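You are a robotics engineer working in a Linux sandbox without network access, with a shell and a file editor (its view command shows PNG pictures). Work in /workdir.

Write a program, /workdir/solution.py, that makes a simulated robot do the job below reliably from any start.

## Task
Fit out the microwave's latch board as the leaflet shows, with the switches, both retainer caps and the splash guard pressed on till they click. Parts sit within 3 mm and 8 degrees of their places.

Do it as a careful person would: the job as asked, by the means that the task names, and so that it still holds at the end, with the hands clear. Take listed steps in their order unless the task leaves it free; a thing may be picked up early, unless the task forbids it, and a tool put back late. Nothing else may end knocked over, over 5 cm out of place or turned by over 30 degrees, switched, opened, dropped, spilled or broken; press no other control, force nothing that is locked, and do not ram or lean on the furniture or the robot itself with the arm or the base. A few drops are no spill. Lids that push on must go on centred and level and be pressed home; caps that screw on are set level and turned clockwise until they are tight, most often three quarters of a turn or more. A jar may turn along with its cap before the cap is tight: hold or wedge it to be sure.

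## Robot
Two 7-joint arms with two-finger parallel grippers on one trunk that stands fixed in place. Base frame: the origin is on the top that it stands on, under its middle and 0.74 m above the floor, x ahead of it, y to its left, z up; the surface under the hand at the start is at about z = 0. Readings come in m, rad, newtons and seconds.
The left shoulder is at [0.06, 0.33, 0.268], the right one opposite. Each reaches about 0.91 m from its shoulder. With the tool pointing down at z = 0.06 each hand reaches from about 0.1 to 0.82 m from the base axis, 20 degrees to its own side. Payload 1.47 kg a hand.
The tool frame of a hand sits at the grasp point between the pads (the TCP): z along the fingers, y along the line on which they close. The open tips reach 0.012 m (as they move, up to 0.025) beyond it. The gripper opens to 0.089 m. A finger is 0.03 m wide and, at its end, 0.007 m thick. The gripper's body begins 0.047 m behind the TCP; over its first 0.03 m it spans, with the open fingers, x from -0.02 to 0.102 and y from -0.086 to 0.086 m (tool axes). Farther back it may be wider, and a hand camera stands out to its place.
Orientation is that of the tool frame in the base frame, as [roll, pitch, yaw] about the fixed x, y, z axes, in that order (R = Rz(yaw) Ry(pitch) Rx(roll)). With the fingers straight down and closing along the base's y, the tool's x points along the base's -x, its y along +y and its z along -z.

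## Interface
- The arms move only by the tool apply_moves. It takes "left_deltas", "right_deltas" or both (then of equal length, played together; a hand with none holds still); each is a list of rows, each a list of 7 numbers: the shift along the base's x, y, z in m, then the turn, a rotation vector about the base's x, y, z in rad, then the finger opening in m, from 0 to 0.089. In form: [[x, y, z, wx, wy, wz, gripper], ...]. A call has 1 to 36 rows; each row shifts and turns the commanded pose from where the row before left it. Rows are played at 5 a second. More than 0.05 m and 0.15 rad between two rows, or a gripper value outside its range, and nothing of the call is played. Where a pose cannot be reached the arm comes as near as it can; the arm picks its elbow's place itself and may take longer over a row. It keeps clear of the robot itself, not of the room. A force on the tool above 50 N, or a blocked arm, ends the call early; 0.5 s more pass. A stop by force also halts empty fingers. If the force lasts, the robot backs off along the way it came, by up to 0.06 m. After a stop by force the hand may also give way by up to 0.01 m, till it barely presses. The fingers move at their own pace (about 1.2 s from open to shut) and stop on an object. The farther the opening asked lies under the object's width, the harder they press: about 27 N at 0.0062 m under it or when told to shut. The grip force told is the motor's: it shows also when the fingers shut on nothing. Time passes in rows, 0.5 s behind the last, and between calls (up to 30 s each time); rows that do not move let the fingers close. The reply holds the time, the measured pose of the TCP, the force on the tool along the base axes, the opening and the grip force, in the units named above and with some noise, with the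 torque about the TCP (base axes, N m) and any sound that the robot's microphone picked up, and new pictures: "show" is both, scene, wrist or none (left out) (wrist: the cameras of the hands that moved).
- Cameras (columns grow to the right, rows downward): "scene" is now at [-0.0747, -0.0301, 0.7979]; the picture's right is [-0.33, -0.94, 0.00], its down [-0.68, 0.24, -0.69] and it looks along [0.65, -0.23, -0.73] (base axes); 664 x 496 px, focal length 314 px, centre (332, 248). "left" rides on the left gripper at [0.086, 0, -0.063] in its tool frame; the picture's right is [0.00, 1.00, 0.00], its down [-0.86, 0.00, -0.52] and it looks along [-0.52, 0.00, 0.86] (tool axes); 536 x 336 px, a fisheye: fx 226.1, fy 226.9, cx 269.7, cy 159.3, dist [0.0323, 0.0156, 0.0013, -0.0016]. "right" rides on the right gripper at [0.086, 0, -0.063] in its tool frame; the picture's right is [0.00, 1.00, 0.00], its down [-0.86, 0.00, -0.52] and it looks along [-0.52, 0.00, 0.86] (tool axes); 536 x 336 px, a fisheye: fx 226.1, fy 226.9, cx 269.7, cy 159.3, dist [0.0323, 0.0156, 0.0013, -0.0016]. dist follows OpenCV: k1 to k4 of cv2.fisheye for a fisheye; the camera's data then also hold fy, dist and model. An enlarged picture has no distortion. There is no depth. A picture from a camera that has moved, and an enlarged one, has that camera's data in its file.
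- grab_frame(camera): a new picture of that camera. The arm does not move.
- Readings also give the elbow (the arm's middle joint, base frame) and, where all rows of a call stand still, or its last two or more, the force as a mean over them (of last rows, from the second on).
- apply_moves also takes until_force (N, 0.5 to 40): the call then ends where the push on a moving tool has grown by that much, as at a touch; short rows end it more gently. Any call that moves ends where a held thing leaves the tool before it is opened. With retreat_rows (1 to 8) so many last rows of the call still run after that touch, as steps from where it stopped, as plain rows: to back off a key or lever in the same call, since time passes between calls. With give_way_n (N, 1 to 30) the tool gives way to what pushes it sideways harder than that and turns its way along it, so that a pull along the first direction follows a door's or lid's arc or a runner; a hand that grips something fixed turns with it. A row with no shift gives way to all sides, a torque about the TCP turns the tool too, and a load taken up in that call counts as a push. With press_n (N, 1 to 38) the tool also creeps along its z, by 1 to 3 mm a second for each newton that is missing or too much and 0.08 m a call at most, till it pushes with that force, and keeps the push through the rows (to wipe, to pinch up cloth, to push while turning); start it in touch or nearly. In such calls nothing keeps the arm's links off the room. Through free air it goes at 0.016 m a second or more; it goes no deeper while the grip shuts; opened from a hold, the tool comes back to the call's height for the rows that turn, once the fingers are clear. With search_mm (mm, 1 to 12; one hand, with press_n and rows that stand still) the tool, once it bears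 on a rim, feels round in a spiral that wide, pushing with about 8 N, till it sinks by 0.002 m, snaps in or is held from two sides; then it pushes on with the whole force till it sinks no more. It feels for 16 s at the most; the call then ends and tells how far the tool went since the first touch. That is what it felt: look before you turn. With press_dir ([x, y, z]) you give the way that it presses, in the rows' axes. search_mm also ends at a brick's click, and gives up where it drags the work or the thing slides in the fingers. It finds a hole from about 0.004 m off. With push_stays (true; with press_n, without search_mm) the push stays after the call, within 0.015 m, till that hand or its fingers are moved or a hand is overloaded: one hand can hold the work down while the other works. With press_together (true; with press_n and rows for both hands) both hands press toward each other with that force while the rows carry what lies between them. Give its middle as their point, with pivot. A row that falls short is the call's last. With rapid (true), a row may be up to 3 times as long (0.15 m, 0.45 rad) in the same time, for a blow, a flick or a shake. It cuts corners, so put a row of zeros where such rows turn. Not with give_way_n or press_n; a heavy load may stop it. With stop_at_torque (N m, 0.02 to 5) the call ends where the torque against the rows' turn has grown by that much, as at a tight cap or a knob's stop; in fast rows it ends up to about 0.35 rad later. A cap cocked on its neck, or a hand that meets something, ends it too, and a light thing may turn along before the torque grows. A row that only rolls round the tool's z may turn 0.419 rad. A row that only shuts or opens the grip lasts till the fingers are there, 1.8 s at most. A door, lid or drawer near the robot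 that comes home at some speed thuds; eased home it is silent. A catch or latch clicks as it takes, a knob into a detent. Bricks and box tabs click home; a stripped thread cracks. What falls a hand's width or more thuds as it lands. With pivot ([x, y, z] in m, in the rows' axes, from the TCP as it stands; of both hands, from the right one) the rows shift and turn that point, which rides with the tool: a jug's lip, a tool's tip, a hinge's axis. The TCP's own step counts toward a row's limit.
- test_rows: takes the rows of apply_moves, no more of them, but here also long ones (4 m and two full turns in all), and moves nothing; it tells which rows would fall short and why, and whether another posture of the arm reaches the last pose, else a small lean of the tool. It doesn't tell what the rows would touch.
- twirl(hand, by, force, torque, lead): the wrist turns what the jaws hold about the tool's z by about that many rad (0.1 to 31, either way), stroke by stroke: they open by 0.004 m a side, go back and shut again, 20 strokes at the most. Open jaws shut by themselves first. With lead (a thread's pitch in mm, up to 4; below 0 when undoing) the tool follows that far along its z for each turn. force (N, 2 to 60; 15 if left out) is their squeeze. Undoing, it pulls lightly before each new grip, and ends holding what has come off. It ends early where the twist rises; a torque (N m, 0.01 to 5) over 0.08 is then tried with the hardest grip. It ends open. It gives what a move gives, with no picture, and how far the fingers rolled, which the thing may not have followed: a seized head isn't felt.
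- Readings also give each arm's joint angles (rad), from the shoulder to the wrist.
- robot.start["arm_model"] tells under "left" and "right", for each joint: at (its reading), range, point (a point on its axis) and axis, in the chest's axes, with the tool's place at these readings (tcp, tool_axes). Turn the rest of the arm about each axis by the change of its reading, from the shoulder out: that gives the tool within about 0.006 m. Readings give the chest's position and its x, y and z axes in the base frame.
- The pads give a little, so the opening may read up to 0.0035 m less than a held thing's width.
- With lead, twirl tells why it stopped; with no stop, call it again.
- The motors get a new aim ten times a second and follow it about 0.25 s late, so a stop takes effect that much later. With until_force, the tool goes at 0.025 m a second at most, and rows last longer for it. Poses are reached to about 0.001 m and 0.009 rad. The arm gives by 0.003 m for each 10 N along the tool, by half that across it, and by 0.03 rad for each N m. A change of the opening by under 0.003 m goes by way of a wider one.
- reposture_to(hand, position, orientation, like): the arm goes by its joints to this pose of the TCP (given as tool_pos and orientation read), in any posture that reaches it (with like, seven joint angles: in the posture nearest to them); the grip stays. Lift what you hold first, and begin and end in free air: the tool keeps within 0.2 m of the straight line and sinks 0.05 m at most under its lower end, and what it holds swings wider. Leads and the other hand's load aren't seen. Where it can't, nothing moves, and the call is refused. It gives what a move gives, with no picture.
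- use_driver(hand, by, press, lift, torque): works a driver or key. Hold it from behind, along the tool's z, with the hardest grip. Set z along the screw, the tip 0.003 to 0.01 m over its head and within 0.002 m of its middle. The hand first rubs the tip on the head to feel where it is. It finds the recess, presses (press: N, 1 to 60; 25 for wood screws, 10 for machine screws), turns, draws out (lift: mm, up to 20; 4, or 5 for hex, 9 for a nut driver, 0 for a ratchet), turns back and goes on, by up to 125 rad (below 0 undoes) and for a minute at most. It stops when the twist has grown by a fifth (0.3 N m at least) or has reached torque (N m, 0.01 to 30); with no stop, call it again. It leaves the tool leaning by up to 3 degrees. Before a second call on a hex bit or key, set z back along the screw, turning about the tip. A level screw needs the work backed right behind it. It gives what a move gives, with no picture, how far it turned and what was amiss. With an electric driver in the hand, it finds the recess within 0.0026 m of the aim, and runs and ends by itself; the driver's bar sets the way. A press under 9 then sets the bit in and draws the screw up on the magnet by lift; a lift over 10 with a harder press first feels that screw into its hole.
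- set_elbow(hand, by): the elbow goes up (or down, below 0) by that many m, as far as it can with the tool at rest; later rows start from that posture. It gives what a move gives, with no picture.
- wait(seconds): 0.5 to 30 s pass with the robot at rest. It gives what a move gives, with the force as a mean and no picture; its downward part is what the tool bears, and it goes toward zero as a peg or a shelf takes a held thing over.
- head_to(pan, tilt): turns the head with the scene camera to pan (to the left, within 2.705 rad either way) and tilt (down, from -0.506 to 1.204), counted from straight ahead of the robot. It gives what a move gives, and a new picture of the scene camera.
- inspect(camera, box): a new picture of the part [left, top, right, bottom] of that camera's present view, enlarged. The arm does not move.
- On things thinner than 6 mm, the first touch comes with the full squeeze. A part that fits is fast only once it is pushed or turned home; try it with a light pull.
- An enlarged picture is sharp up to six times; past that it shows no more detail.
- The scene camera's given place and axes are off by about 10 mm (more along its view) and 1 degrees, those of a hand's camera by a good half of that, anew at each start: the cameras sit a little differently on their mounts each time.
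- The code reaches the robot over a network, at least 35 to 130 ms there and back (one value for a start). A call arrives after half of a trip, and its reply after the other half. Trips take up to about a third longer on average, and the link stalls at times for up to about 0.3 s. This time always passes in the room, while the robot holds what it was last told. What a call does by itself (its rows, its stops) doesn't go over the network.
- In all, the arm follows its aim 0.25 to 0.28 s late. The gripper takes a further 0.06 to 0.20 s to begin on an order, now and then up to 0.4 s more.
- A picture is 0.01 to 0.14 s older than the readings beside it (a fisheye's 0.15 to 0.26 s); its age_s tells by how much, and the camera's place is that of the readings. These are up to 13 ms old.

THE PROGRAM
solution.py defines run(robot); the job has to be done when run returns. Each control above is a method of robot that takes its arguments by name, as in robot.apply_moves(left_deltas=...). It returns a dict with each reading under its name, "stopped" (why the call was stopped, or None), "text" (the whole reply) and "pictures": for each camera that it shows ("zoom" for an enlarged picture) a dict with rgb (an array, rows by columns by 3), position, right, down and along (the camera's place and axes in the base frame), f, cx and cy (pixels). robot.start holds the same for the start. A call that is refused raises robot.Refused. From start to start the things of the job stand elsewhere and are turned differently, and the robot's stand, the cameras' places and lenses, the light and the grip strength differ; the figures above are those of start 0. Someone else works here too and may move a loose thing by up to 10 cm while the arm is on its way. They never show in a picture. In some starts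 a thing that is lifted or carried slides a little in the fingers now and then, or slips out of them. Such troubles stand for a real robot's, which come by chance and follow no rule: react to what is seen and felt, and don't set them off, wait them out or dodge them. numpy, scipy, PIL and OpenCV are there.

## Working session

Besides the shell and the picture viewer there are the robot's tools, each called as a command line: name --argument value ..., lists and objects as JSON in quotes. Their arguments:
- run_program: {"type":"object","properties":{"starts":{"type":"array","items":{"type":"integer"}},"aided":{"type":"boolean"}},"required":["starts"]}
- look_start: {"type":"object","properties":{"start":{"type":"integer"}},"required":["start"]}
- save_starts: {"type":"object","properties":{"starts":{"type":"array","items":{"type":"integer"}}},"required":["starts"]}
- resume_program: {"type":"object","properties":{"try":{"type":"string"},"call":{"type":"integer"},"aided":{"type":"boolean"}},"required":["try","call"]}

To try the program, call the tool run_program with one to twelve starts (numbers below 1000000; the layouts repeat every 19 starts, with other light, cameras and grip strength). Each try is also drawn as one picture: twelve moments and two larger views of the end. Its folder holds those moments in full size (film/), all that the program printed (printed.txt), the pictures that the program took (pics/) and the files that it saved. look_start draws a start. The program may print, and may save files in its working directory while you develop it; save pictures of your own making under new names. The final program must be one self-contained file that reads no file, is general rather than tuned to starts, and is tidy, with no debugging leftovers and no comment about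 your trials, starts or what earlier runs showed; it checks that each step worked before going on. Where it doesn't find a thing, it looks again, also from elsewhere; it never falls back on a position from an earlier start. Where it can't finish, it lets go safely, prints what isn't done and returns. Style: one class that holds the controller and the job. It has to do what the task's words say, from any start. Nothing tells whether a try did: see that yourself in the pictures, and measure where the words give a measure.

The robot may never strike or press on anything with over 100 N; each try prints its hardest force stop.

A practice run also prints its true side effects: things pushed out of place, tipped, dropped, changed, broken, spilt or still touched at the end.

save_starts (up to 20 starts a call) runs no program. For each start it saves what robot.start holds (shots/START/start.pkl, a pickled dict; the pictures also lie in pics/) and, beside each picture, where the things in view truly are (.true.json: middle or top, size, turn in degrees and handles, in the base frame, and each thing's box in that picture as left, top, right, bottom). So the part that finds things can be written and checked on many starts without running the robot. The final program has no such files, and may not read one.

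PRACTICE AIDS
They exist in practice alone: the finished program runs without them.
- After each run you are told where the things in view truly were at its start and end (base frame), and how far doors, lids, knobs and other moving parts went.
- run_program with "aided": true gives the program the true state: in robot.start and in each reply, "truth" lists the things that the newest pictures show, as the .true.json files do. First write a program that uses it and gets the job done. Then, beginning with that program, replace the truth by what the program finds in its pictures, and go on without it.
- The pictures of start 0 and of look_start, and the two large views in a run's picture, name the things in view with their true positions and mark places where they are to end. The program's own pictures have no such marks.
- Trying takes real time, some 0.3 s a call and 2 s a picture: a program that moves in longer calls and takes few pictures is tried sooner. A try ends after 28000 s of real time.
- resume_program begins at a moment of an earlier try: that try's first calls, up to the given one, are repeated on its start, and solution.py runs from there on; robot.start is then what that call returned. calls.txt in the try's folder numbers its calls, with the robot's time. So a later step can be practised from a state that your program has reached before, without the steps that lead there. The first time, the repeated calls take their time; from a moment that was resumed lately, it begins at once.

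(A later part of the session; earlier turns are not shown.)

View /workdir/runs/027_start311/film.png

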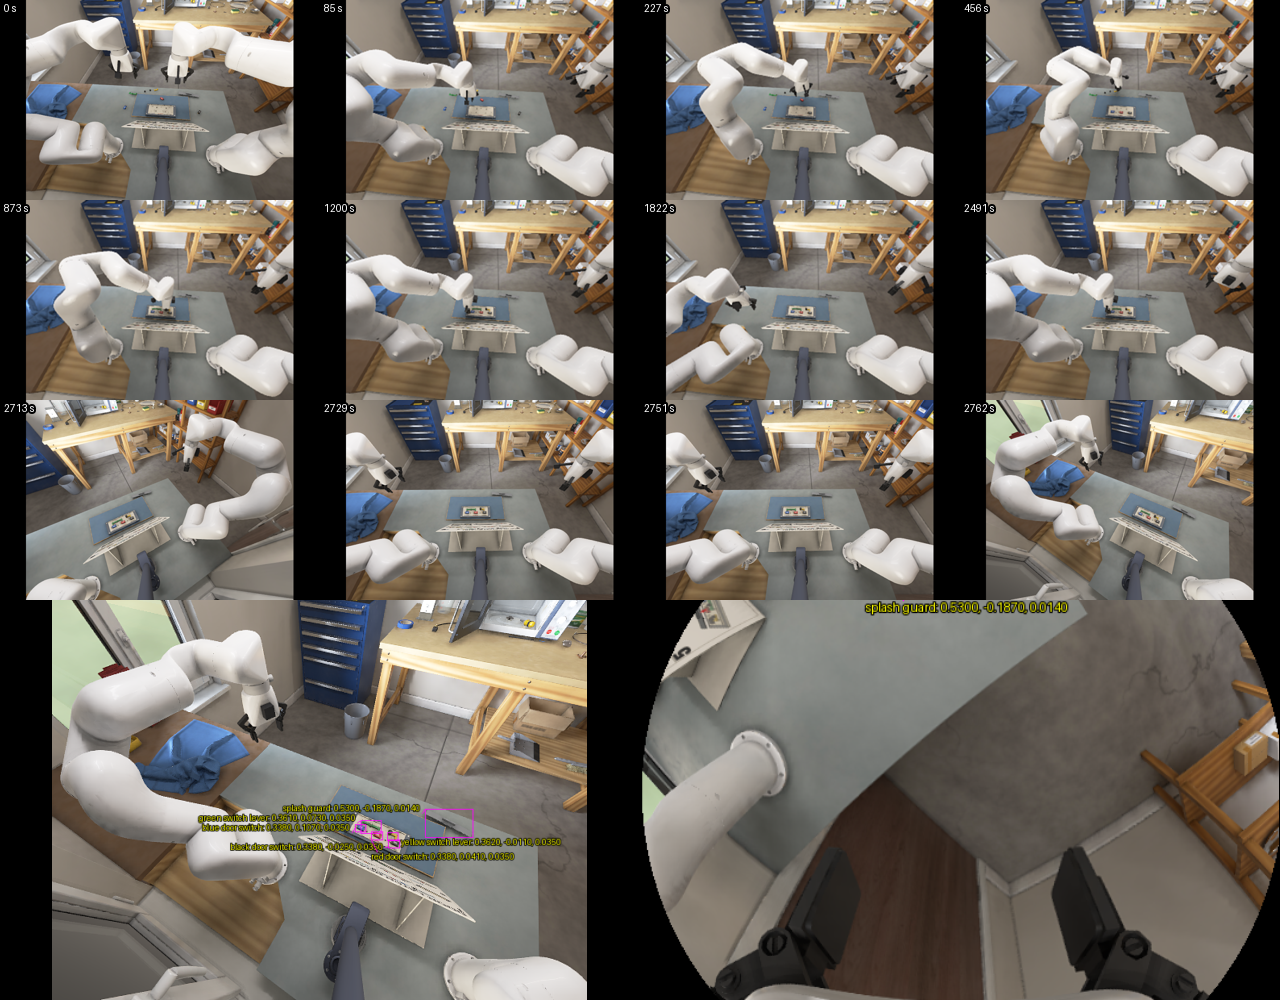

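```bash
cd /workdir && ls runs/027_start311 && ls runs/027_start311/pics | wc -l && head -c 1500 runs/027_start311/calls.txt && wc runs/027_start311/calls.txt
```

```text
calls.txt
film
film.png
pics
printed.txt
solution.py
1016
1 1.1 s head_to
2 7.9 s reposture_to
3 9.7 s reposture_to
4 10.8 s wait
5 10.9 s inspect
6 13.9 s reposture_to
7 15.0 s wait
8 15.1 s inspect
9 16.4 s reposture_to
10 17.5 s wait
11 17.6 s inspect
12 18.9 s reposture_to
13 20.0 s wait
14 20.1 s inspect
15 23.1 s reposture_to
16 24.2 s wait
17 24.3 s inspect
18 34.6 s reposture_to
19 37.3 s reposture_to
20 38.4 s wait
21 38.5 s inspect
22 42.4 s reposture_to
23 43.5 s wait
24 43.6 s inspect
25 46.8 s reposture_to
26 47.9 s wait
27 48.1 s inspect
28 54.9 s reposture_to
29 55.0 s inspect
30 55.1 s inspect
31 56.2 s inspect
32 56.3 s inspect
33 59.6 s reposture_to
34 60.7 s wait
35 60.8 s inspect
36 64.0 s reposture_to
37 65.1 s wait
38 65.2 s inspect
39 68.5 s reposture_to
40 69.6 s wait
41 69.7 s inspect
42 76.6 s reposture_to
43 78.4 s apply_moves
44 84.9 s reposture_to
45 87.9 s reposture_to
46 91.8 s apply_moves
47 93.5 s reposture_to
48 95.5 s apply_moves
49 97.1 s apply_moves
50 98.9 s apply_moves
51 103.0 s reposture_to
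52 104.4 s apply_moves
53 105.8 s apply_moves
54 108.7 s reposture_to
55 108.8 s inspect
56 108.9 s inspect
57 112.5 s apply_moves
58 115.1 s reposture_to
59 117.0 s reposture_to
60 118.2 s wait
61 118.3 s inspect
62 121.4 s reposture_to
63 122.5 s wait
64 122.7 s inspect
65 125.9 s reposture_to
66 127.0 s wait
67 127.1 s inspect
68 135.2 s apply_moves
69 138.4 s reposture_to
70 142.2 s apply_moves
71 143.1 s reposture_to
72 145.1 s apply_moves
73 146.9 s apply_moves
74 148.7 s apply_moves
75 151.3 s repos 1674  6696 37244 runs/027_start311/calls.txt
```

```bash
cd /workdir && sed -n 330,760p job.py
```

```text
    for point, axis, turned in zip(arm.points, arm.axes, joints - arm.zero):
        points.append(apply(frame, point))
        axes.append(frame[:3, :3] @ axis)
        turn = cv2.Rodrigues(axis * turned)[0]
        frame = frame @ pose(point - turn @ point, turn)
    return np.array(points), np.array(axes), frame @ arm.tool


def solve_arm(arm, joints, goal, first_free=0):
    """The nearest joint angles that put the tool at the goal, or None. Rows move the arm that way."""
    joints = np.array(joints, float)
    for _ in range(16):
        points, axes, tool = arm_frames(arm, joints)
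        error = np.r_[goal[:3, 3] - tool[:3, 3], 0.3 * turn_between(tool, goal)]
        if np.abs(error).max() < MM:
            free = ((joints > arm.limits[:, 0] + 0.06) & (joints < arm.limits[:, 1] - 0.06)).all()
            return joints if free and np.linalg.norm(points[5] - points[0]) < 0.63 else None
        slopes = np.vstack([np.cross(axes, tool[:3, 3] - points).T, 0.3 * axes.T])[:, first_free:]
        change = slopes.T @ np.linalg.solve(slopes @ slopes.T + 2e-5 * np.eye(6), error)
        joints[first_free:] += change * min(1, 0.45 / np.abs(change).max())
    return None


def arm_balls(arm, joints):
    """The centres and radii of balls that cover the arm, with the housings beside its joints."""
    points, axes, tool = arm_frames(arm, joints)
    shoulder, elbow, wrist = points[0], points[3], points[5]
    housing = -0.075 * arm.side * axes[1]
    centres = [*np.linspace(shoulder, points[2], 8)[1:],
               *(np.linspace(shoulder, points[2], 8)[:4] + housing),
               *(elbow + k * axes[3] for k in (-0.055, 0.055)),
               *np.linspace(wrist + axes[4] * ((elbow - wrist) @ axes[4]), wrist, 8),
               *(wrist + k * axes[5] for k in (-0.04, 0.04)), tool[:3, 3] - 0.24 * tool[:3, 2]]
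    return np.array(centres), np.array([0.06] * 13 + [0.055] * 8 + [0.048] * 3)


# ---------------------------------------------------------------- pictures

def camera_of(picture):
    axes = np.array([picture["right"], picture["down"], picture["along"]]).T
    return pose(picture["position"], Rotation.from_matrix(axes).as_matrix())


def view_of(picture, camera, tool=None, opening=None):
    """A picture without distortion, with its camera's pose and the pose of the hand that bears it."""
    image = np.asarray(picture["rgb"], np.float32)
    return Record(image=cv2.GaussianBlur(image, (0, 0), 0.8), camera=camera, focal=picture["f"],
                  centre=np.array([picture["cx"], picture["cy"]]), tool=tool, opening=opening)


def project(view, points):
    local = (points - view.camera[:3, 3]) @ view.camera[:3, :3]
    return local[..., :2] / np.maximum(local[..., 2:], 1e-3) * view.focal + view.centre


def rays(view, pixels):
    flat = (pixels - view.centre) / view.focal
    return unit(np.concatenate([flat, np.ones_like(flat[..., :1])], -1) @ view.camera[:3, :3].T)


def on_level(view, pixels, height):
    """Where the rays through these pixels meet a level plane."""
    eye, way = view.camera[:3, 3], rays(view, pixels)
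    return eye + way * (height - eye[2]) / np.minimum(way[..., 2:], -1e-3)


def fisheye_pixel(lens, local):
    off_axis = np.hypot(local[0], local[1]) + 1e-9
    theta = np.arctan2(off_axis, local[2])
    bent = theta * np.polyval([*lens["dist"][::-1], 1], theta ** 2)
    return np.array([lens["cx"], lens["cy"]]) + np.array([lens["f"], lens["fy"]]) * bent * local[:2] / off_axis


def in_picture(view, pixels, margin=0):
    return ((pixels >= margin) & (pixels < np.array(view.image.shape[1::-1]) - 1 - margin)).all(-1)


def sample(image, pixels):
    """The image's values at an array of pixel places, interpolated."""
    flat = pixels.reshape(-1, 2).astype(np.float32)
    padded = np.resize(flat, (len(flat) // 1024 + 1, 1024, 2))
    values = cv2.remap(image, padded, None, cv2.INTER_LINEAR, borderMode=cv2.BORDER_REPLICATE)
    return values.reshape(-1, *image.shape[2:])[:len(flat)].reshape(*pixels.shape[:-1], *image.shape[2:])


def behind_hand(view, points):
    """Which of the points the camera's own hand hides."""
    if view.tool is None:
        return np.zeros(len(points), bool)
    into_tool = inverse(view.tool)
    hand = finger_shape(view.opening, view.opening) + HAND_BODY[:1]
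    return hidden(hand, apply(into_tool, points), apply(into_tool, view.camera[:3, 3]))


def level_grid(frame, lo, hi, step):
    """A grid of base points in the xy plane of a frame; rows run along its x, columns along its y."""
    x, y = np.meshgrid(*(np.arange(a, b + step / 2, step) for a, b in zip(lo, hi)), indexing="ij")
    return apply(frame, np.stack([x, y, 0 * x], -1))


def normal_steps(view, points, tangents):
    """The pixels of points on edges, and the unit steps across those edges in the picture."""
    pixels = project(view, points)
    along = unit(project(view, points + 0.1 * MM * tangents) - pixels)
    return pixels, along[..., ::-1] * [1, -1]


def edge_contrast(view, points, tangents, step=1.0):
    """How much the colour changes across the edges at these points."""
    pixels, across = normal_steps(view, points, tangents)
    change = sample(view.image, pixels + step * across) - sample(view.image, pixels - step * across)
    return np.linalg.norm(change, axis=-1) * in_picture(view, pixels)


def match_edges(thing, where, view, reach):
    """For each visible edge sample of a model, the nearest strong edge within reach pixels."""
    edges = visible_edges(thing, apply(inverse(where), view.camera[:3, 3]))
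    points = apply(where, edges.place)
    pixels, across = normal_steps(view, points, edges.tangent @ where[:3, :3].T)
    keep = in_picture(view, pixels, reach + 3) & ~behind_hand(view, points)
    pixels, across = pixels[keep], across[keep]
    offsets = np.arange(-reach - 1.5, reach + 1.6, 0.5)
    line = pixels[:, None] + offsets[:, None] * across[:, None]
    along = across[:, None, ::-1] * [1, -1]
    profile = sum(sample(view.image, line + k * along) for k in (-1.5, 0, 1.5)) / 3
    slope = np.linalg.norm(profile[:, 2:] - profile[:, :-2], axis=2)
    left, middle, right = slope[:, :-2], slope[:, 1:-1], slope[:, 2:]
    offsets = offsets[2:-2]
    merit = middle * ((middle >= right) & (middle > left)) * np.exp(-(offsets / reach) ** 2)
    best = np.arange(len(pixels)), merit.argmax(1)
    curve = np.minimum(left[best] - 2 * middle[best] + right[best], -1e-6)
    found = merit[best] > 0
    miss = offsets[best[1]] + 0.25 * (left[best] - right[best]) / curve * found
    return Record(place=edges.place[keep], across=across, hit=pixels + miss[:, None] * across,
                  miss=miss, strength=middle[best] * found)


def edge_misses(view, where, match):
    return ((project(view, apply(where, match.place)) - match.hit) * match.across).sum(1)


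def robust_step(misses, state, trust, spread, scale, rounds=3):
    """Refines a state so that misses(state) is small; spread is each entry's prior deviation."""
    prior = np.diag(3 / np.asarray(spread, float) ** 2)
    start, first = state, misses(state)
    slopes = np.stack([(misses(state + 1e-6 * e) - first) / 1e-6 for e in np.eye(len(state))], 1)
    for _ in range(rounds):
        miss = first + slopes @ (state - start)
        weight = trust / (1 + (miss / scale) ** 2)
        state = state - np.linalg.solve(slopes.T @ (slopes * weight[:, None]) + prior,
                                        slopes.T @ (weight * miss) + prior @ state)
    return state


def fit_edges(thing, where, views, reaches, spread, about=None):
    """Moves a model's pose till its edges lie on those of the pictures.

    The reaches are lengths on the thing. The pose shifts and turns along the axes of the frame about.
    """
    about = where if about is None else about
    rest = inverse(about) @ where
    state = np.zeros(6)
    for reach in reaches:
        where = about @ twist(state) @ rest
        sizes = [reach * v.focal / np.linalg.norm(where[:3, 3] - v.camera[:3, 3]) + 1 for v in views]
        matches = [match_edges(thing, where, v, size) for v, size in zip(views, sizes)]
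        trust = np.concatenate([np.minimum(m.strength / 8, 1) ** 2 for m in matches])

        def misses(s):
            return np.concatenate([edge_misses(v, about @ twist(s) @ rest, m) for v, m in zip(views, matches)])

        state = robust_step(misses, state, trust, spread, max(0.6, np.mean(sizes) / 4))
    return about @ twist(state) @ rest


# ---------------------------------------------------------------- finding the board and the stand

def match_board(view, around, reach, yaws, step, margin):
    """The board's likeliest level pose near a point, and how well the picture fits it (1 at best)."""
    outline = FIXTURE[0].hi[:2] + margin
    flat = level_grid(pose(), -outline, outline, step)
    template = np.zeros(flat.shape, np.float32) + (120, 125, 120)
    for shape, colour in ((JOB_BOARD, (75, 105, 135)), (FIXTURE, (60, 62, 70)), (PLATE, (220, 210, 190))):
        template[((flat >= shape[0].lo) & (flat <= shape[0].hi))[..., :2].all(-1)] = colour
    template = cv2.GaussianBlur(template.astype(np.float32), (0, 0), 1)
    best = (-1, None)
    for yaw in yaws:
        points = level_grid(pose(around, yaw * EZ), -outline - reach, outline + reach, step)
        image = sample(view.image, project(view, points))
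        _, score, _, (column, row) = cv2.minMaxLoc(cv2.matchTemplate(image, template, cv2.TM_CCOEFF_NORMED))
        if score > best[0]:
            corner = pose(points[row, column], yaw * EZ)
            best = (score, corner @ pose([*outline, 0]))
    return best


def match_board_closely(view, board):
    """Where the board seems to be in a hand camera's view, whose height may be off too."""
    yaws = np.arctan2(board[1, 0], board[0, 0]) + np.arange(-4, 4.1, 1.6) * DEG
    return max((match_board(view, board[:3, 3] + lift * EZ, 0.05, yaws, 1.5 * MM, 0.006)
                for lift in np.arange(-24, 25, 4) * MM), key=lambda found: found[0])


def stand_lines():
    """Points and tangents along the edges of the stand that show from above and behind."""
    points, tangents = [], []
    side, top, back = STAND_HALF_WIDTH * EY, np.array([-STAND_LEAN, 0, STAND_HEIGHT]), -STAND_DEPTH * EX
    lines = [(-side, side), (top - side, top + side), (back - side, back + side)]
    lines += [(s, s + end) for s in (side, -side) for end in (top, back)]
    for a, b in lines:
        points.append(np.linspace(a, b, 18)[1:-1])
        tangents.append(np.tile(unit(b - a), (16, 1)))
    return np.vstack(points), np.vstack(tangents)


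def match_stand(view, board):
    """The leaflet stand's likeliest pose behind the board, and the share of its edges that show."""
    points, tangents = stand_lines()
    lo, hi, steps = np.array([-0.2, -0.3, -0.15]), np.array([-0.05, 0.3, 0.15]), np.array([6 * MM, 8 * MM, 0.025])
    for width in (2.0, 1.0):
        trials = grid(lo / steps, hi / steps, 1) * steps
        scores = np.zeros(len(trials))
        for yaw in np.unique(trials[:, 2]):
            these = trials[:, 2] == yaw
            turned = board @ pose(-PLATE_HEIGHT * EZ, yaw * EZ)
            moved = apply(turned, points) + ((trials[these] * [1, 1, 0]) @ board[:3, :3].T)[:, None]
            contrast = edge_contrast(view, moved, tangents @ turned[:3, :3].T, width)
            scores[these] = np.minimum(contrast / 40, 1).mean(1)
        best = trials[scores.argmax()]
        lo, hi, steps = best - 1.5 * steps, best + 1.5 * steps, steps / 3
    return scores.max(), board @ pose([best[0], best[1], -PLATE_HEIGHT], best[2] * EZ)


def match_work_place(view):
    """The fit and pose of the board, and those of the stand, which tells the board's two sides apart."""
    score, rough = match_board(view, [0.45, 0, PLATE_HEIGHT], 0.45, np.arange(-180, 180, 6) * DEG, 5 * MM, 0.06)
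    yaws = np.arctan2(rough[1, 0], rough[0, 0]) + np.arange(-5, 5.1, 0.5) * DEG
    boards = [match_board(view, rough[:3, 3], 0.02, yaws + flip, 2 * MM, 0.03)[1] for flip in (0, np.pi)]
    return max(((score, board, *match_stand(view, board)) for board in boards), key=lambda found: found[2])


def fit_mount(found, mount, board, board_is_free):
    """Fits a hand camera's mount, its focal length and the board's pose to (view, rough board pose) pairs.

    Each view's pose may also be off a little by itself, as the readings are.
    """
    views = [v for v, _ in found]
    focals = [v.focal for v in views]
    loose = [0.03, 0.03, 0.0004, 0.0005, 0.0005, 0.1] if board_is_free else [1e-4] * 6
    spread = [0.008] * 3 + [0.015] * 3 + loose + [0.002] + ([0.2 * MM] * 3 + [0.001] * 3) * len(views)

    def place(state):
        for k, view in enumerate(views):
            view.camera = view.tool @ twist(state[13 + 6 * k:]) @ mount @ twist(state)
            view.focal = focals[k] * (1 + state[12])
        return board @ twist(state[6:])

    marks = grid(PLATE[0].lo * [1, 1, 0], PLATE[0].hi, 0.04)
    seen = [project(v, apply(where, marks)) for v, where in found]

    def mark_misses(state):
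        where = place(state)
        return np.concatenate([(project(v, apply(where, marks)) - s).ravel() for v, s in zip(views, seen)])

    state = np.zeros(len(spread))
    for _ in range(2):
        state = robust_step(mark_misses, state, 0.1, spread, 8)
    for reach in (12, 9, 7, 5, 3, 2, 2):
        matches = [match_edges(BOARD, place(state), v, reach) for v in views]

        def misses(state):
            where = place(state)
            return np.concatenate([edge_misses(v, where, m) for v, m in zip(views, matches)])

        trust = np.concatenate([np.minimum(m.strength / 20, 1) ** 2 for m in matches])
        state = robust_step(misses, state, trust / 4, spread, max(0.4, reach / 4))
    return mount @ twist(state), 1 + state[12], place(state), np.median(np.abs(misses(state)))


# ---------------------------------------------------------------- finding the parts

JOB_BOARD_TINT, PLATE_TINT = (0.75, 0.875, 1.02), (1.6, 1.55, 1.5)
SHADES = np.float32([[1, 0, -1], [-0.5, 1, -0.5], [1 / 3, 1 / 3, 1 / 3]]).T


def tinted(view):
    """The view with its purple cast brought out, which tells the guard and the floor from the mat."""
    purple = view.image @ np.float32([2, -4, 2])
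    return Record(**{**vars(view), "image": np.dstack([view.image, cv2.GaussianBlur(purple, (0, 0), 1)])})


def match_table_edge(views, board):
    """A frame on the table's far edge, with x pointing off the table."""
    line = np.linspace(-0.4 * EY, 0.4 * EY, 60)
    views = [tinted(v) for v in views]

    def contrast(frame):
        return np.median(np.max([edge_contrast(v, apply(frame, line), frame[:3, 1], 2.5) for v in views], 0))

    return max((board @ pose([x, 0, -PLATE_HEIGHT], yaw * EZ)
                for x, yaw in product(np.arange(0.175, 0.4, 0.003), np.arange(-0.06, 0.061, 0.01))), key=contrast)


def colour_masks(view, place, covers=()):
    """Where each of the parts' colours shows in a view, and where such a colour could not be told.

    The colours are taken relative to the mat's. Covers are (shape, pose) pairs to be disregarded.
    """
    size = view.image.shape[1::-1]
    pixels = (grid((0, 0), np.array(size) // 4 - 1, 1) + 0.5) * size / (np.array(size) // 4) - 0.5
    floor, eye = on_level(view, pixels, 0), view.camera[:3, 3]

    def behind(shape, frame):
        return hidden(shape, apply(inverse(frame), floor), apply(inverse(frame), eye))

    def full(flags):
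        coarse = flags.reshape(size[0] // 4, size[1] // 4).T.astype(np.uint8)
        return cv2.resize(cv2.dilate(coarse, np.ones((3, 3))), size, interpolation=cv2.INTER_NEAREST) > 0

    sight = floor + (eye - floor) * np.minimum(np.arange(0, STAND_HEIGHT, 0.02) / eye[2], 1)[:, None, None]
    blind = behind_hand(view, floor) | (stand_distance(apply(inverse(place.stand), sight)).min(0) < 0.008)
    for shape, frame in covers:
        blind |= behind(shape, frame)
    plate, fixture = behind(PLATE, place.board), behind(FIXTURE, place.board)
    dull = blind | (fixture & ~plate) | (apply(inverse(place.table_edge), floor)[:, 0] > -2 * MM)
    shades = np.log(cv2.GaussianBlur(view.image, (0, 0), 1) + 3) @ SHADES
    tints = np.where(plate[:, None], PLATE_TINT, np.where(behind(JOB_BOARD, place.board)[:, None], JOB_BOARD_TINT, 1))
    mat = np.median((sample(shades, pixels) - np.log(tints) @ SHADES)[~dull | dull.all()], 0)
    warmth, greenness, light = np.moveaxis(shades - mat, -1, 0)
    neutral = (np.abs(warmth) < 0.2) & (np.abs(greenness) < 0.1)
    purple = neutral & (cv2.blur(greenness, (3, 3)) < -0.016)
    dark = (purple & (light < -0.1)) | (neutral & (light < -0.6)) | ((light < -0.85) & (warmth < 0.2))
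    blind, dull = full(blind), full(dull)
    tests = dict(red=((greenness < -0.17) & (warmth > 0.1), blind),
                 green=((greenness > 0.22) & (warmth < 0.25), blind),
                 yellow=((greenness > 0.17) & (warmth > 0.6), blind),
                 blue=((warmth < -0.5) & (light > -1.5), blind),
                 black=(dark, dull), grey=(purple, dull))
    return {name: (shows & ~unknown, unknown) for name, (shows, unknown) in tests.items()}


def blobs(mask, thinnest, gap=3):
    """The outlines of a mask's patches, with small gaps closed and without what is thinner than so many pixels."""
    mask = mask.astype(np.uint8)
    for operation, size in ((cv2.MORPH_CLOSE, gap), (cv2.MORPH_OPEN, thinnest)):
        mask = cv2.morphologyEx(mask, operation, cv2.getStructuringElement(cv2.MORPH_ELLIPSE, (int(size) | 1,) * 2))
    return [c[:, 0].astype(np.float32) for c in cv2.findContours(mask, cv2.RETR_EXTERNAL, cv2.CHAIN_APPROX_NONE)[0]]


def sightings(view, place, covers=()):
    """The patches in a view that may be parts, with their colours, places, areas and outlines."""
    masks, found = colour_masks(view, place, covers), []
    pixel = MM * view.focal / np.linalg.norm(place.board[:3, 3] - view.camera[:3, 3])
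    for colour, (mask, _) in masks.items():
        thinnest, least, most = dict(grey=(12, 2200, 9000), black=(6, 60, 1500)).get(colour, (3, 90, 2500))
        for pixels in blobs(mask, thinnest * pixel, 4 * pixel):
            level = next((z for z in (PLATE_HEIGHT, JOB_BOARD_HEIGHT)
                          if ground_room(place.board, on_level(view, pixels.mean(0), z - MM)) < 0), 0)
            outline = on_level(view, pixels, level + (0.014 if colour == "grey" else 0.006))
            flat = (outline[:, :2] / MM).astype(np.float32)
            area, (middle, sides, turn) = cv2.contourArea(flat), cv2.minAreaRect(flat)
            if least < area < most and (100 < max(sides) < 230) == (colour == "grey"):
                found.append(Record(colour=colour, spot=np.r_[np.array(middle) * MM, outline[0, 2]],
                                    area=area * MM ** 2, outline=outline, name=None, where=None, doubtful=False,
                                    across=turn * DEG + (sides[0] > sides[1]) * np.pi / 2))
    return found


def merge_sightings(found):
    """One sighting for each patch; dark patches on the guard or on a coloured part are doubtful."""
    def depth_in(patch, spot):
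        return cv2.pointPolygonTest(cv2.convexHull(patch.outline[:, :2].astype(np.float32)), spot[:2], True)

    kept = []
    for new in sorted(found, key=lambda f: (f.colour == "black", -f.area)):
        on = [old.colour for old in kept if depth_in(old, new.spot) > -2 * MM]
        new.doubtful = new.colour == "black" and bool(on)
        if new.colour not in on:
            kept.append(new)
    return kept


def touching_planes(view, outline, unknown):
    """The outward normals and offsets of planes through the eye that touch an outline."""
    hull = cv2.approxPolyDP(cv2.convexHull(outline), 1.5, True)[:, 0]
    sides = np.roll(hull, -1, 0) - hull
    sides = sides[np.argsort(-np.linalg.norm(sides, axis=1))[:6]]
    ways = np.vstack([[heading(a)[:2] for a in np.arange(12) * 30 * DEG], unit(sides[:, ::-1] * [1, -1])])
    touch = outline[(outline @ ways.T).argmax(0)]
    sure = in_picture(view, touch, 2) & (sample(unknown.astype(np.float32), touch + 3 * ways) == 0)
    normals = unit(np.cross(rays(view, touch + ways[:, ::-1] * [-1, 1]), rays(view, touch)))[sure]
    return np.column_stack([normals, normals @ view.camera[:3, 3]])


def fit_hull(hull, planes, around):
    """Poses in which a convex hull touches the planes, the best first."""
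    middle, size = (hull.max(0) + hull.min(0)) / 2, np.linalg.norm(np.ptp(hull, axis=0))
    hull, normals, offsets = hull - middle, planes[:, :3], planes[:, 3]
    turns = Rotation.random(500, random_state=1)
    places = around + np.random.default_rng(1).normal(0, 4 * MM, (len(turns), 3))
    for scale, kept in zip(np.geomspace(size / 5, 0.7 * MM, 12), np.linspace(500, 150, 12).astype(int)):
        corner = hull @ turns.as_matrix().transpose(0, 2, 1)
        corner = np.take_along_axis(corner, (normals @ corner.transpose(0, 2, 1)).argmax(2)[..., None], 1)
        miss = offsets - ((corner + places[:, None]) * normals).sum(2)
        slopes = np.concatenate([np.broadcast_to(normals, corner.shape), np.cross(corner, normals)], 2)
        weighted = slopes.transpose(0, 2, 1) / (1 + (miss / scale) ** 2)[:, None]
        damping = np.diag([0.1] * 3 + [(2 * scale) ** 2] * 3)
        step = np.linalg.solve(weighted @ slopes + damping, weighted @ miss[..., None])[..., 0]
        order = np.argsort(np.log1p((miss / scale) ** 2).sum(1))[:kept]
        places, turns = (places + step[:, :3])[order], (Rotation.from_rotvec(step[:, 3:]) * turns)[order]
    return [pose(p, turn) @ pose(-middle) for p, turn in zip(places, turns.as_matrix())]


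def edge_support(thing, where, views):
    """The share of a model's visible edge samples that lie on edges of the pictures."""
    shares = []
    for view in views:
        pixel = 0.5 * MM * view.focal / np.linalg.norm(where[:3, 3] - view.camera[:3, 3])
        match = match_edges(thing, where, view, pixel + 2)
        shares.append(np.minimum(match.strength / 5, 1) * np.exp(-(match.miss / (0.6 * pixel + 0.7)) ** 2))
    shares = np.concatenate(shares)
    return shares.sum() / (len(shares) + 30)


def ground_room(board, points):
    """How far points are from the table, the job board and the latch board."""
    return np.minimum(points[..., 2], distance(JOB_BOARD + FIXTURE[:1] + PLATE, apply(inverse(board), points)))


def silhouette(kind, where, view):
    """The pixels that a part's coloured body covers."""
```

```bash
cd /workdir && sed -n 760,1130p job.py
```

```text
    """The pixels that a part's coloured body covers."""
    covered = np.zeros(view.image.shape[:2], np.uint8)
    for points in kind.lumps:
        pixels = np.clip(project(view, apply(where, points)), -4000, 4000).round().astype(np.int32)
        cv2.fillConvexPoly(covered, cv2.convexHull(pixels), 1)
    return covered > 0


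def apart(kind, a, b):
    """How far apart the corners of a part are in two poses; a round part's spin does not count."""
    marks = kind.model.corners * ([0, 0, 1] if kind.round else 1)
    return np.linalg.norm(apply(a, marks) - apply(b, marks), axis=1).max()


def patches_of(kind, views, place, around, covers=()):
    """In each view, the patch of a part's colour that is nearest to a point."""
    patches = []
    for view in views:
        mask, unknown = colour_masks(view, place, covers)[kind.colour]
        pixel = view.focal / np.linalg.norm(around - view.camera[:3, 3])
        outlines = [c for c in blobs(mask, kind.thinnest * pixel)
                    if cv2.contourArea(c) > 0.15 * kind.area * pixel ** 2]
        if outlines:
            outline = min(outlines, key=lambda c: np.linalg.norm(c.mean(0) - project(view, around)))
            inside = cv2.fillPoly(np.zeros(mask.shape, np.uint8), [outline.astype(np.int32)], 1) > 0
            patches.append(Record(view=view, outline=outline, inside=inside, unknown=unknown))
    return patches


def patch_overlap(kind, where, patches):
    """How well a part's silhouettes cover the patches (1 at best)."""
    pairs = [(silhouette(kind, where, p.view) & ~p.unknown, p.inside) for p in patches]
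    return sum(np.count_nonzero(a & b) / np.count_nonzero(a | b) for a, b in pairs) / max(len(pairs), 1)


def sharpened(kind, views):
    return [tinted(v) for v in views] if kind.colour == "grey" else views


def set_on_ground(kind, where, board):
    """A pose that is nearly level, or nearly on the ground, is taken to be so."""
    centre = pose(apply(where, kind.middle[:3, 3]))
    level = centre @ pose(turn=swing(where[:3, 2], EZ * np.sign(where[2, 2]))) @ inverse(centre) @ where
    for guess in (level, where):
        room = ground_room(board, apply(guess, kind.model.corners)).min()
        change = apply(guess, kind.hull) - apply(where, kind.hull)
        if max(np.abs(change).max(), abs(room)) < 1.6 * MM:
            return shifted(guess, -room * EZ)
    return where


def search_pose(kind, views, place, around, covers=(), hints=()):
    """The pose of a part near a point, how well it fits the views (1 at best), and its lead over other poses."""
    patches = patches_of(kind, views, place, around, covers)
    planes = [touching_planes(p.view, p.outline, p.unknown) for p in patches]
    if len(planes) < 2 or sum(map(len, planes)) < 16:
        return None, 0, 0
    views = sharpened(kind, views)

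    def overlap(where):
        return patch_overlap(kind, where, patches)

    def merit(where):
        sunk = -ground_room(place.board, apply(where, kind.model.corners)).min()
        return (2 * edge_support(kind.model, where, views) + overlap(where)) / 3 - 20 * max(0, sunk - 2 * MM)

    def refined(guesses, reaches):
        fits = [fit_edges(kind.model, g, views, np.array(reaches) * MM, [3 * MM] * 3 + [0.2] * 3, g @ kind.middle)
                for g in guesses]
        return sorted(((merit(where), where) for where in fits), key=lambda fit: -fit[0])

    def distinct(poses, count):
        kept = []
        for where in poses:
            if len(kept) < count and all(apart(kind, where @ f, k) > 3 * MM for k in kept for f in kind.alike):
                kept.append(where)
        return kept

    guesses = sorted(distinct(fit_hull(kind.hull, np.vstack(planes), around), 20), key=overlap, reverse=True)
    centre, length = apply(guesses[0], kind.middle[:3, 3]), guesses[0][:3, 1]
    across = unit(np.cross(length, EZ))
    level = pose(centre, np.array([across, length, np.cross(across, length)]).T)
    rolled = [level @ pose(turn=end * EZ) @ pose(turn=roll * EY) @ inverse(kind.middle)
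              for end, roll in product((0, np.pi), np.arange(16) * np.pi / 8)]
    fits = refined(distinct([*hints, *guesses[:5], *rolled], 40), (3.5, 2.2))
    fits = refined(distinct([where for _, where in fits], 6), (2.0, 1.2))
    fits = refined([where @ flip for where in distinct([where for _, where in fits], 2) for flip in kind.flips],
                   (1.2, 0.7, 0.4))
    best, where = fits[0]
    rivals = [m for m, other in fits if all(apart(kind, other @ f, where) > 4 * MM for f in kind.same)]
    if kind.round and abs(where[2, 2]) < 0.99:
        across = unit(np.cross(where[:3, 2], EZ))
        where = pose(where[:3, 3], np.array([across, np.cross(where[:3, 2], across), where[:3, 2]]).T)
    return set_on_ground(kind, where, place.board), best, best - max(rivals, default=0)


# ---------------------------------------------------------------- the kinds of part and their grips

STEEPEST_LEAN = 62 * DEG


def pinch(centre, axis, width, weakness=0.0):
    """Two opposite faces of a part that the pads can hold."""
    return Record(centre=np.array(centre) * MM, axis=np.array(axis, float), width=width * MM, weakness=weakness)


def grip_on(place, approach, sideways=0.0, depth=0.0):
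    """The tool's pose in the part's frame, with the pinch so far off the pad's middle and behind its tip."""
    turn = np.array([np.cross(place.axis, approach), place.axis, approach]).T
    weakness = place.weakness + 0.1 * abs(sideways) / 0.012 + 0.2 * max(0, 1 - depth / 0.006)
    return Record(tool=pose(place.centre, turn) @ pose([-sideways, 0, depth - tip_reach(place.width)]),
                  width=place.width, weakness=weakness)


def both_ways(places):
    return [Record(**{**vars(p), "axis": sign * p.axis}) for p in places for sign in (1, -1)]


def kind_of(shape, colour, area, pinches, depth, snaps=True, flips=(), alike=0, same=0, is_round=False):
    """A kind of part. It is mounted by its first pinch (a round one by any level pinch), so deep behind the tips.

    Half turns about the flips' axes are easily mistaken: the first ones keep the outline alike, or all the same.
    """
    body = [s for s in solids(shape) if s.paint == "body"]
    hull = corners(body)
    size = np.linalg.norm(np.ptp(hull, axis=0))
    middle = pose((hull.max(0) + hull.min(0)) / 2)
    turns = [middle @ pose(turn=np.pi * axis) @ inverse(middle) for axis in (0 * EX, *flips)]
    inner = grid(hull.min(0), hull.max(0), MM)
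    mounting = [p for p in pinches if p.axis[2] == 0] if is_round else pinches[:1]
    return Record(
        model=model(shape, 0.7 * MM + size / 75), hull=hull, lumps=[corners([s]) for s in body],
        points=skin(shape, 1.5 * MM + size / 100), size=size, middle=middle, colour=colour, area=area * MM ** 2,
        thinnest=MM + size / 35, mass=inner[distance(shape, inner) <= 0].mean(0), round=is_round, snaps=snaps,
        flips=turns, alike=turns[:alike + 1], same=turns[:same + 1], pinches=both_ways(pinches),
        mounting=[grip_on(p, -EZ, 0, depth * MM) for p in both_ways(mounting)],
        bounds=[block(hull.min(0) - 2.5 * MM, hull.max(0) + 2.5 * MM)])


SWITCH_PINCHES = [pinch((1, 2, 5.05), EX, 17.95), pinch((1, 7, 5.05), EX, 17.95), pinch((0, 4.4, 5.05), EY, 36.75),
                  pinch((0, 0, 5.05), EZ, 10.1), pinch((0, 8, 5.05), EZ, 10.1)]
SWITCH_PINCHES += [pinch((x, y, 5.05), EZ, 10.1, 0.5) for x, y in product((-6, 6), (-11, 0, 11))]
SWITCH_PINCHES += [pinch((1, 3.8, z), EX, 17.95, 0.5) for z in (3, 7.1)] + [pinch((0, -10, 5.05), EX, 15.9, 0.5)]
SHORT_PINCHES = [pinch((0, 0, 4.75), EX, 14.1), pinch((0, -11.6, 4.5), EY, 37.35), pinch((0, 0, 4.75), EZ, 9.5),
                 pinch((-5.45, -26.1, 4.25), EX, 18.9), pinch((0, -25, 4.25), EZ, 8.5),
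                 pinch((-10, -26.1, 4.25), EY, 6.2, 0.5), pinch((0, -15, 4.25), EX, 8, 0.5)]
SHORT_PINCHES += [pinch((0, 0, z), EX, 14.1, 0.5) for z in (2, 7.5)]
LONG_PINCHES = [pinch((0, 0, 4.75), EX, 14.1), pinch((0, 0, 4.25), EY, 74), pinch((0, 0, 4.75), EZ, 9.5)]
LONG_PINCHES += [p for y in (-33, 33) for p in (pinch((-5.4, y, 4.25), EX, 18.8), pinch((0, y, 4.25), EZ, 8.5, 0.7))]
CAP_PINCHES = [pinch((0, 0, 5.5), heading(a * DEG), 14.8) for a in range(0, 180, 20)]
CAP_PINCHES += [pinch((0, 0, 5.75), EZ, 11.5)]
GUARD_PINCHES = [pinch((-0.4, 0, 21), EX, 6.6), pinch((0, 0, 13.65), EX, 27.2), pinch((9, 0, 13.65), EZ, 2.7),
                 pinch((-12.8, 0, 5), EX, 1.6), pinch((-0.4, 0, 21), EY, 50),
                 pinch((0, 0, 7.65), unit(np.array([27.2, 0, 14.7])), 30.9, 0.6)]
GUARD_PINCHES += [pinch((-0.55, y, 4), EY, 11.1, 0.7) for y in (-36, 36)]
KINDS = {colour: kind_of(SWITCH, colour, 500, SWITCH_PINCHES, 3.0, flips=(EX, EY, EZ), alike=3)
         for colour in ("black", "red", "blue")}
KINDS.update(yellow=kind_of(SHORT_LEVER, "yellow", 450, SHORT_PINCHES, 2.7, snaps=False),
             green=kind_of(LONG_LEVER, "green", 1000, LONG_PINCHES, 2.7, snaps=False, flips=(EX,), alike=1, same=1),
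             cap=kind_of(CAP, "black", 210, CAP_PINCHES, 3.0, flips=(EX,), alike=1, is_round=True),
             guard=kind_of(GUARD, "grey", 5500, GUARD_PINCHES, 4.0, flips=(EZ,)))

# The leaflet's steps: each part and the place of its frame on the latch board, in millimetres.
STEPS = [(name, (-15.1, y - 4.0, 0)) for name, y in zip(("black", "red", "blue"), STATIONS)]
STEPS += [(name, (14, y, 0)) for name, y in zip(("yellow", "green"), LEVER_POSTS)]
STEPS += [("cap", (14, y, 10.7)) for y in LEVER_POSTS] + [("guard", (-17.15, 0, 0))]
NAMES = dict(black="black switch", red="red switch", blue="blue switch", yellow="yellow lever",
             green="green lever", cap="retainer cap", guard="splash guard")


@lru_cache
def all_grips(name):
    grips = []
    for place, turn in product(KINDS[name].pinches, np.arange(0, 360, 10) * DEG):
        approach = pose(turn=turn * place.axis)[:3, :3] @ (EY if place.axis[2] else EZ)
        grips += [grip_on(place, approach, sideways * MM, depth * MM)
                  for sideways, depth in product((0, -7, 7, -12.5, 12.5), (2.5, 4.5, 7))]
    return grips


def grip_fits(kind, grip):
    """Whether the hand touches nothing of the part but the pinched faces."""
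    points = apply(inverse(grip.tool), kind.points)
    hand = finger_shape(grip.width, grip.width + 6 * MM) + HAND_BODY[:1]
    beside = np.abs(points[:, 1]) > grip.width / 2 + 0.3 * MM
    return (distance(hand, points[beside]) > 1.6 * MM).all() and (distance(HAND_BODY, points) > 0.01).all()


@lru_cache
def hand_corners(opening_mm):
    return corners(HAND_BODY + finger_shape(opening_mm * MM - 0.006, opening_mm * MM))


@lru_cache
def hand_cover(width, gap):
    """The hand's shape and points on it, with the fingers sweeping a gap on either side of a part."""
    shape = finger_shape(width, width + 2 * gap) + HAND_BODY
    return Record(shape=shape, points=np.vstack([skin(shape[:4], 3.5 * MM), skin(shape[4:], 0.02)]))


@lru_cache
def toppling(name):
    """The directions in a part that point down when it stands on an edge or a face.

    With each comes the direction that points down once it has toppled, and the worst tilt that may be left.
    """
    points = KINDS[name].model.corners - KINDS[name].mass
    hull, downs = ConvexHull(points), [-EZ]
    normals = hull.equations[:, :3]
    arcs = [np.linspace(a, b, int(angle(a, b) / 0.06) + 2)
            for a, near in zip(normals, hull.neighbors) for b in normals[near]]
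    for down in sorted(unit(np.vstack(arcs)), key=lambda way: (points @ way).max()):
        if (np.array(downs) @ down).max() < np.cos(3 * DEG):
            downs.append(down)
    downs = np.array(downs)
    heights, near = (downs @ points.T).max(1), downs @ downs.T > np.cos(11 * DEG)
    lower = np.where(near, heights, np.inf).argmin(1)
    for _ in range(6):
        lower = lower[lower]
    tilts = np.where(near, np.arccos(np.clip(-downs[lower, 2], -1, 1)), 0).max(1)
    gentle = heights - heights[lower] < 0.012
    return downs[gentle], downs[lower][gentle], tilts[gentle]


def turning_plans(name, where):
    """Pairs of a grip and the part's downward direction at release, those that right it best first."""
    kind, (downs, rests, tilts) = KINDS[name], toppling(name)
    reach = (downs @ kind.model.corners.T).max(1)
    fall = np.arccos(np.clip((downs * rests).sum(1), -1, 1))
    stays = (rests @ where[2, :3] < -np.cos(15 * DEG)) & (tilts > 20 * DEG)
    plans = []
    for grip in all_grips(name):
        lean = np.arccos(np.clip(-where[2, :3] @ grip.tool[:3, 2], -1, 1))
        hand = apply(grip.tool, hand_corners(round(grip.width / MM) + 6)) if lean < STEEPEST_LEAN else None
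        if hand is not None and apply(where, hand)[:, 2].min() > MM:
            leans = np.arccos(np.clip(downs @ grip.tool[:3, 2], -1, 1))
            costs = (tilts + 0.7 * fall ** 2 + 0.25 * (leans ** 2 + lean ** 2) + grip.weakness
                     + 0.5 * np.abs(downs @ grip.tool[:3, 1]) + stays)
            costs[(leans > STEEPEST_LEAN) | ((downs @ hand.T).max(1) > reach - 0.8 * MM)] = np.inf
            best = costs.argmin()
            if np.isfinite(costs[best]):
                plans.append(Record(cost=costs[best], grip=grip, down=downs[best]))
    return sorted(plans, key=lambda plan: plan.cost)


# ---------------------------------------------------------------- the controller and the job

HANDS = ("left", "right")
TRAVEL_HEIGHT = 0.11
CLUTTER_HEIGHT = 0.058
SAFE_GAP = 0.010
# The balls that stand for an arm are some 10 mm too large. It keeps the widest of these gaps that leaves a way.
ARM_GAPS = (SAFE_GAP, 0.001, -0.008)


def fail(reason):
    raise RuntimeError(reason)


class LatchBoardJob:
    """Drives both arms and the cameras through the steps of the leaflet."""

    def __init__(self, robot):
        self.robot = robot
        self.readings = robot.start
        self.hands = HANDS
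        self.done = self.clicks = self.troubles = 0
        self.board = self.stand = self.table_edge = self.scene = None
        self.parts, self.false_spots, self.laid_spots = [], [], []
        self.failed_grips, self.refused_sweeps = [], []
        self.scene_fix = np.eye(4)
        chest = pose(robot.start["chest position"], np.array(robot.start["chest axes"]).T)
        self.arms = {}
        for hand in HANDS:
            data = robot.start["arm_model"][hand]
            self.arms[hand] = Record(
                chest=chest, points=np.array(data["point"]), axes=unit(np.array(data["axis"])),
                zero=np.array(data["at"]), limits=np.array(data["range"]),
                tool=pose(data["tcp"], Rotation.from_matrix(np.array(data["tool_axes"]).T).as_matrix()),
                shoulder=apply(chest, np.array(data["point"][0])), side=1 if hand == "left" else -1,
                lens=robot.start["pictures"][hand], mount=CAMERA_MOUNT, zoom=1.0, opening=OPEN, load=None)

    # ------------------------------------------------------------ readings and moves

    def tool(self, hand):
        turn = Rotation.from_euler("xyz", self.readings[hand + "_orientation"])
        return pose(self.readings[hand + "_tool_pos"], turn.as_matrix())

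    def joints(self, hand):
        return np.array(self.readings[hand + "_joint angles"])

    def width(self, hand):
        return self.readings[hand + "_gripper_width"]

    def note(self, reply):
        self.readings = reply
        heard = str(reply.get("heard", ""))
        self.clicks += heard.count("snap") - heard.count("pop")
        return reply["stopped"]

    def play(self, hand, steps, opening=None, rest=0, **options):
        """Plays six-number steps and some rows of rest; returns why the arm stopped early, or None."""
        arm = self.arms[hand]
        arm.opening = arm.opening if opening is None else float(np.clip(opening, 0, OPEN))
        rows = [[*map(float, step), arm.opening] for step in [*steps, *np.zeros((rest, 6))]]
        for first in range(0, len(rows), 36):
            stopped = self.note(self.robot.apply_moves(**{hand + "_deltas": rows[first:first + 36]}, **options))
            if stopped:
                return stopped
        return None

    def move(self, hand, goal, stride=0.03, **options):
        """Moves the tool straight to a pose near by."""
        tool = self.tool(hand)
        step = np.r_[goal[:3, 3] - tool[:3, 3], turn_between(tool, goal)]
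        count = int(max(np.linalg.norm(step[:3]) / stride, np.linalg.norm(step[3:]) / 0.12)) + 1
        return self.play(hand, [step / count] * count, **options)

    def feel_to(self, hand, goal, force=3):
        """Moves slowly toward a pose till the tool touches something; returns how far it stays short."""
        for _ in range(4):
            start = self.tool(hand)[:3, 3]
            stopped = self.move(hand, goal, stride=3 * MM, until_force=force)
            if not stopped:
                return 0.0
            short = np.linalg.norm(goal[:3, 3] - self.tool(hand)[:3, 3])
            if short < 5 * MM or np.linalg.norm(self.tool(hand)[:3, 3] - start) < 1.5 * MM:
                break
        return short

    def azimuth(self, hand, position):
        ahead = position - self.arms[hand].shoulder
        return np.arctan2(ahead[1], ahead[0])

    def hand_points(self, hand, tool):
        arm = self.arms[hand]
        points = hand_skin(round(max(arm.opening, self.width(hand)) / MM / 4 + 0.5) * 4)
        if arm.load is not None:
            points = np.vstack([points, apply(arm.load.where, arm.load.kind.model.corners)])
        return apply(tool, points)

    def stand_room(self, points):
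        return stand_distance(apply(inverse(self.stand), points))

    def hand_room(self, hand, tool):
        return self.stand_room(self.hand_points(hand, tool)).min()

    def arm_room(self, hand, joints):
        """How far the arm is from the leaflet stand and from the things on the table."""
        centres, radii = arm_balls(self.arms[hand], joints)
        gaps = np.minimum(self.stand_room(centres), centres[:, 2] - 0.03)
        return (gaps - radii).min()

    def posture(self, hand, goal, onward=()):
        """Joint angles for a pose from which rows can go on through further poses safely, or None."""
        arm, ahead = self.arms[hand], self.azimuth(hand, goal[:3, 3])
        spin = wrap(yaw_and_lean(goal)[0] - ahead)
        joints = solve_arm(arm, [-arm.side * ahead, 0.1, 0, 2.2, 0, 0.85, arm.side * spin], goal)
        swivel = np.array([1, 0, -1, 0, 0, 0, 0])
        best, most = None, SAFE_GAP
        while joints is not None and most < 0.03 and joints[0] < 1.8:
            trail = [joints]
            for tool in onward:
                trail.append(None if trail[-1] is None else solve_arm(arm, trail[-1], tool))
            if trail[-1] is not None:
                room = min(self.arm_room(hand, q) for q in (joints - 0.25 * swivel, *trail))
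                if room > most:
                    best, most = joints, room + 3 * MM
            joints = solve_arm(arm, joints + 0.3 * swivel, goal, first_free=1)
        return best
```

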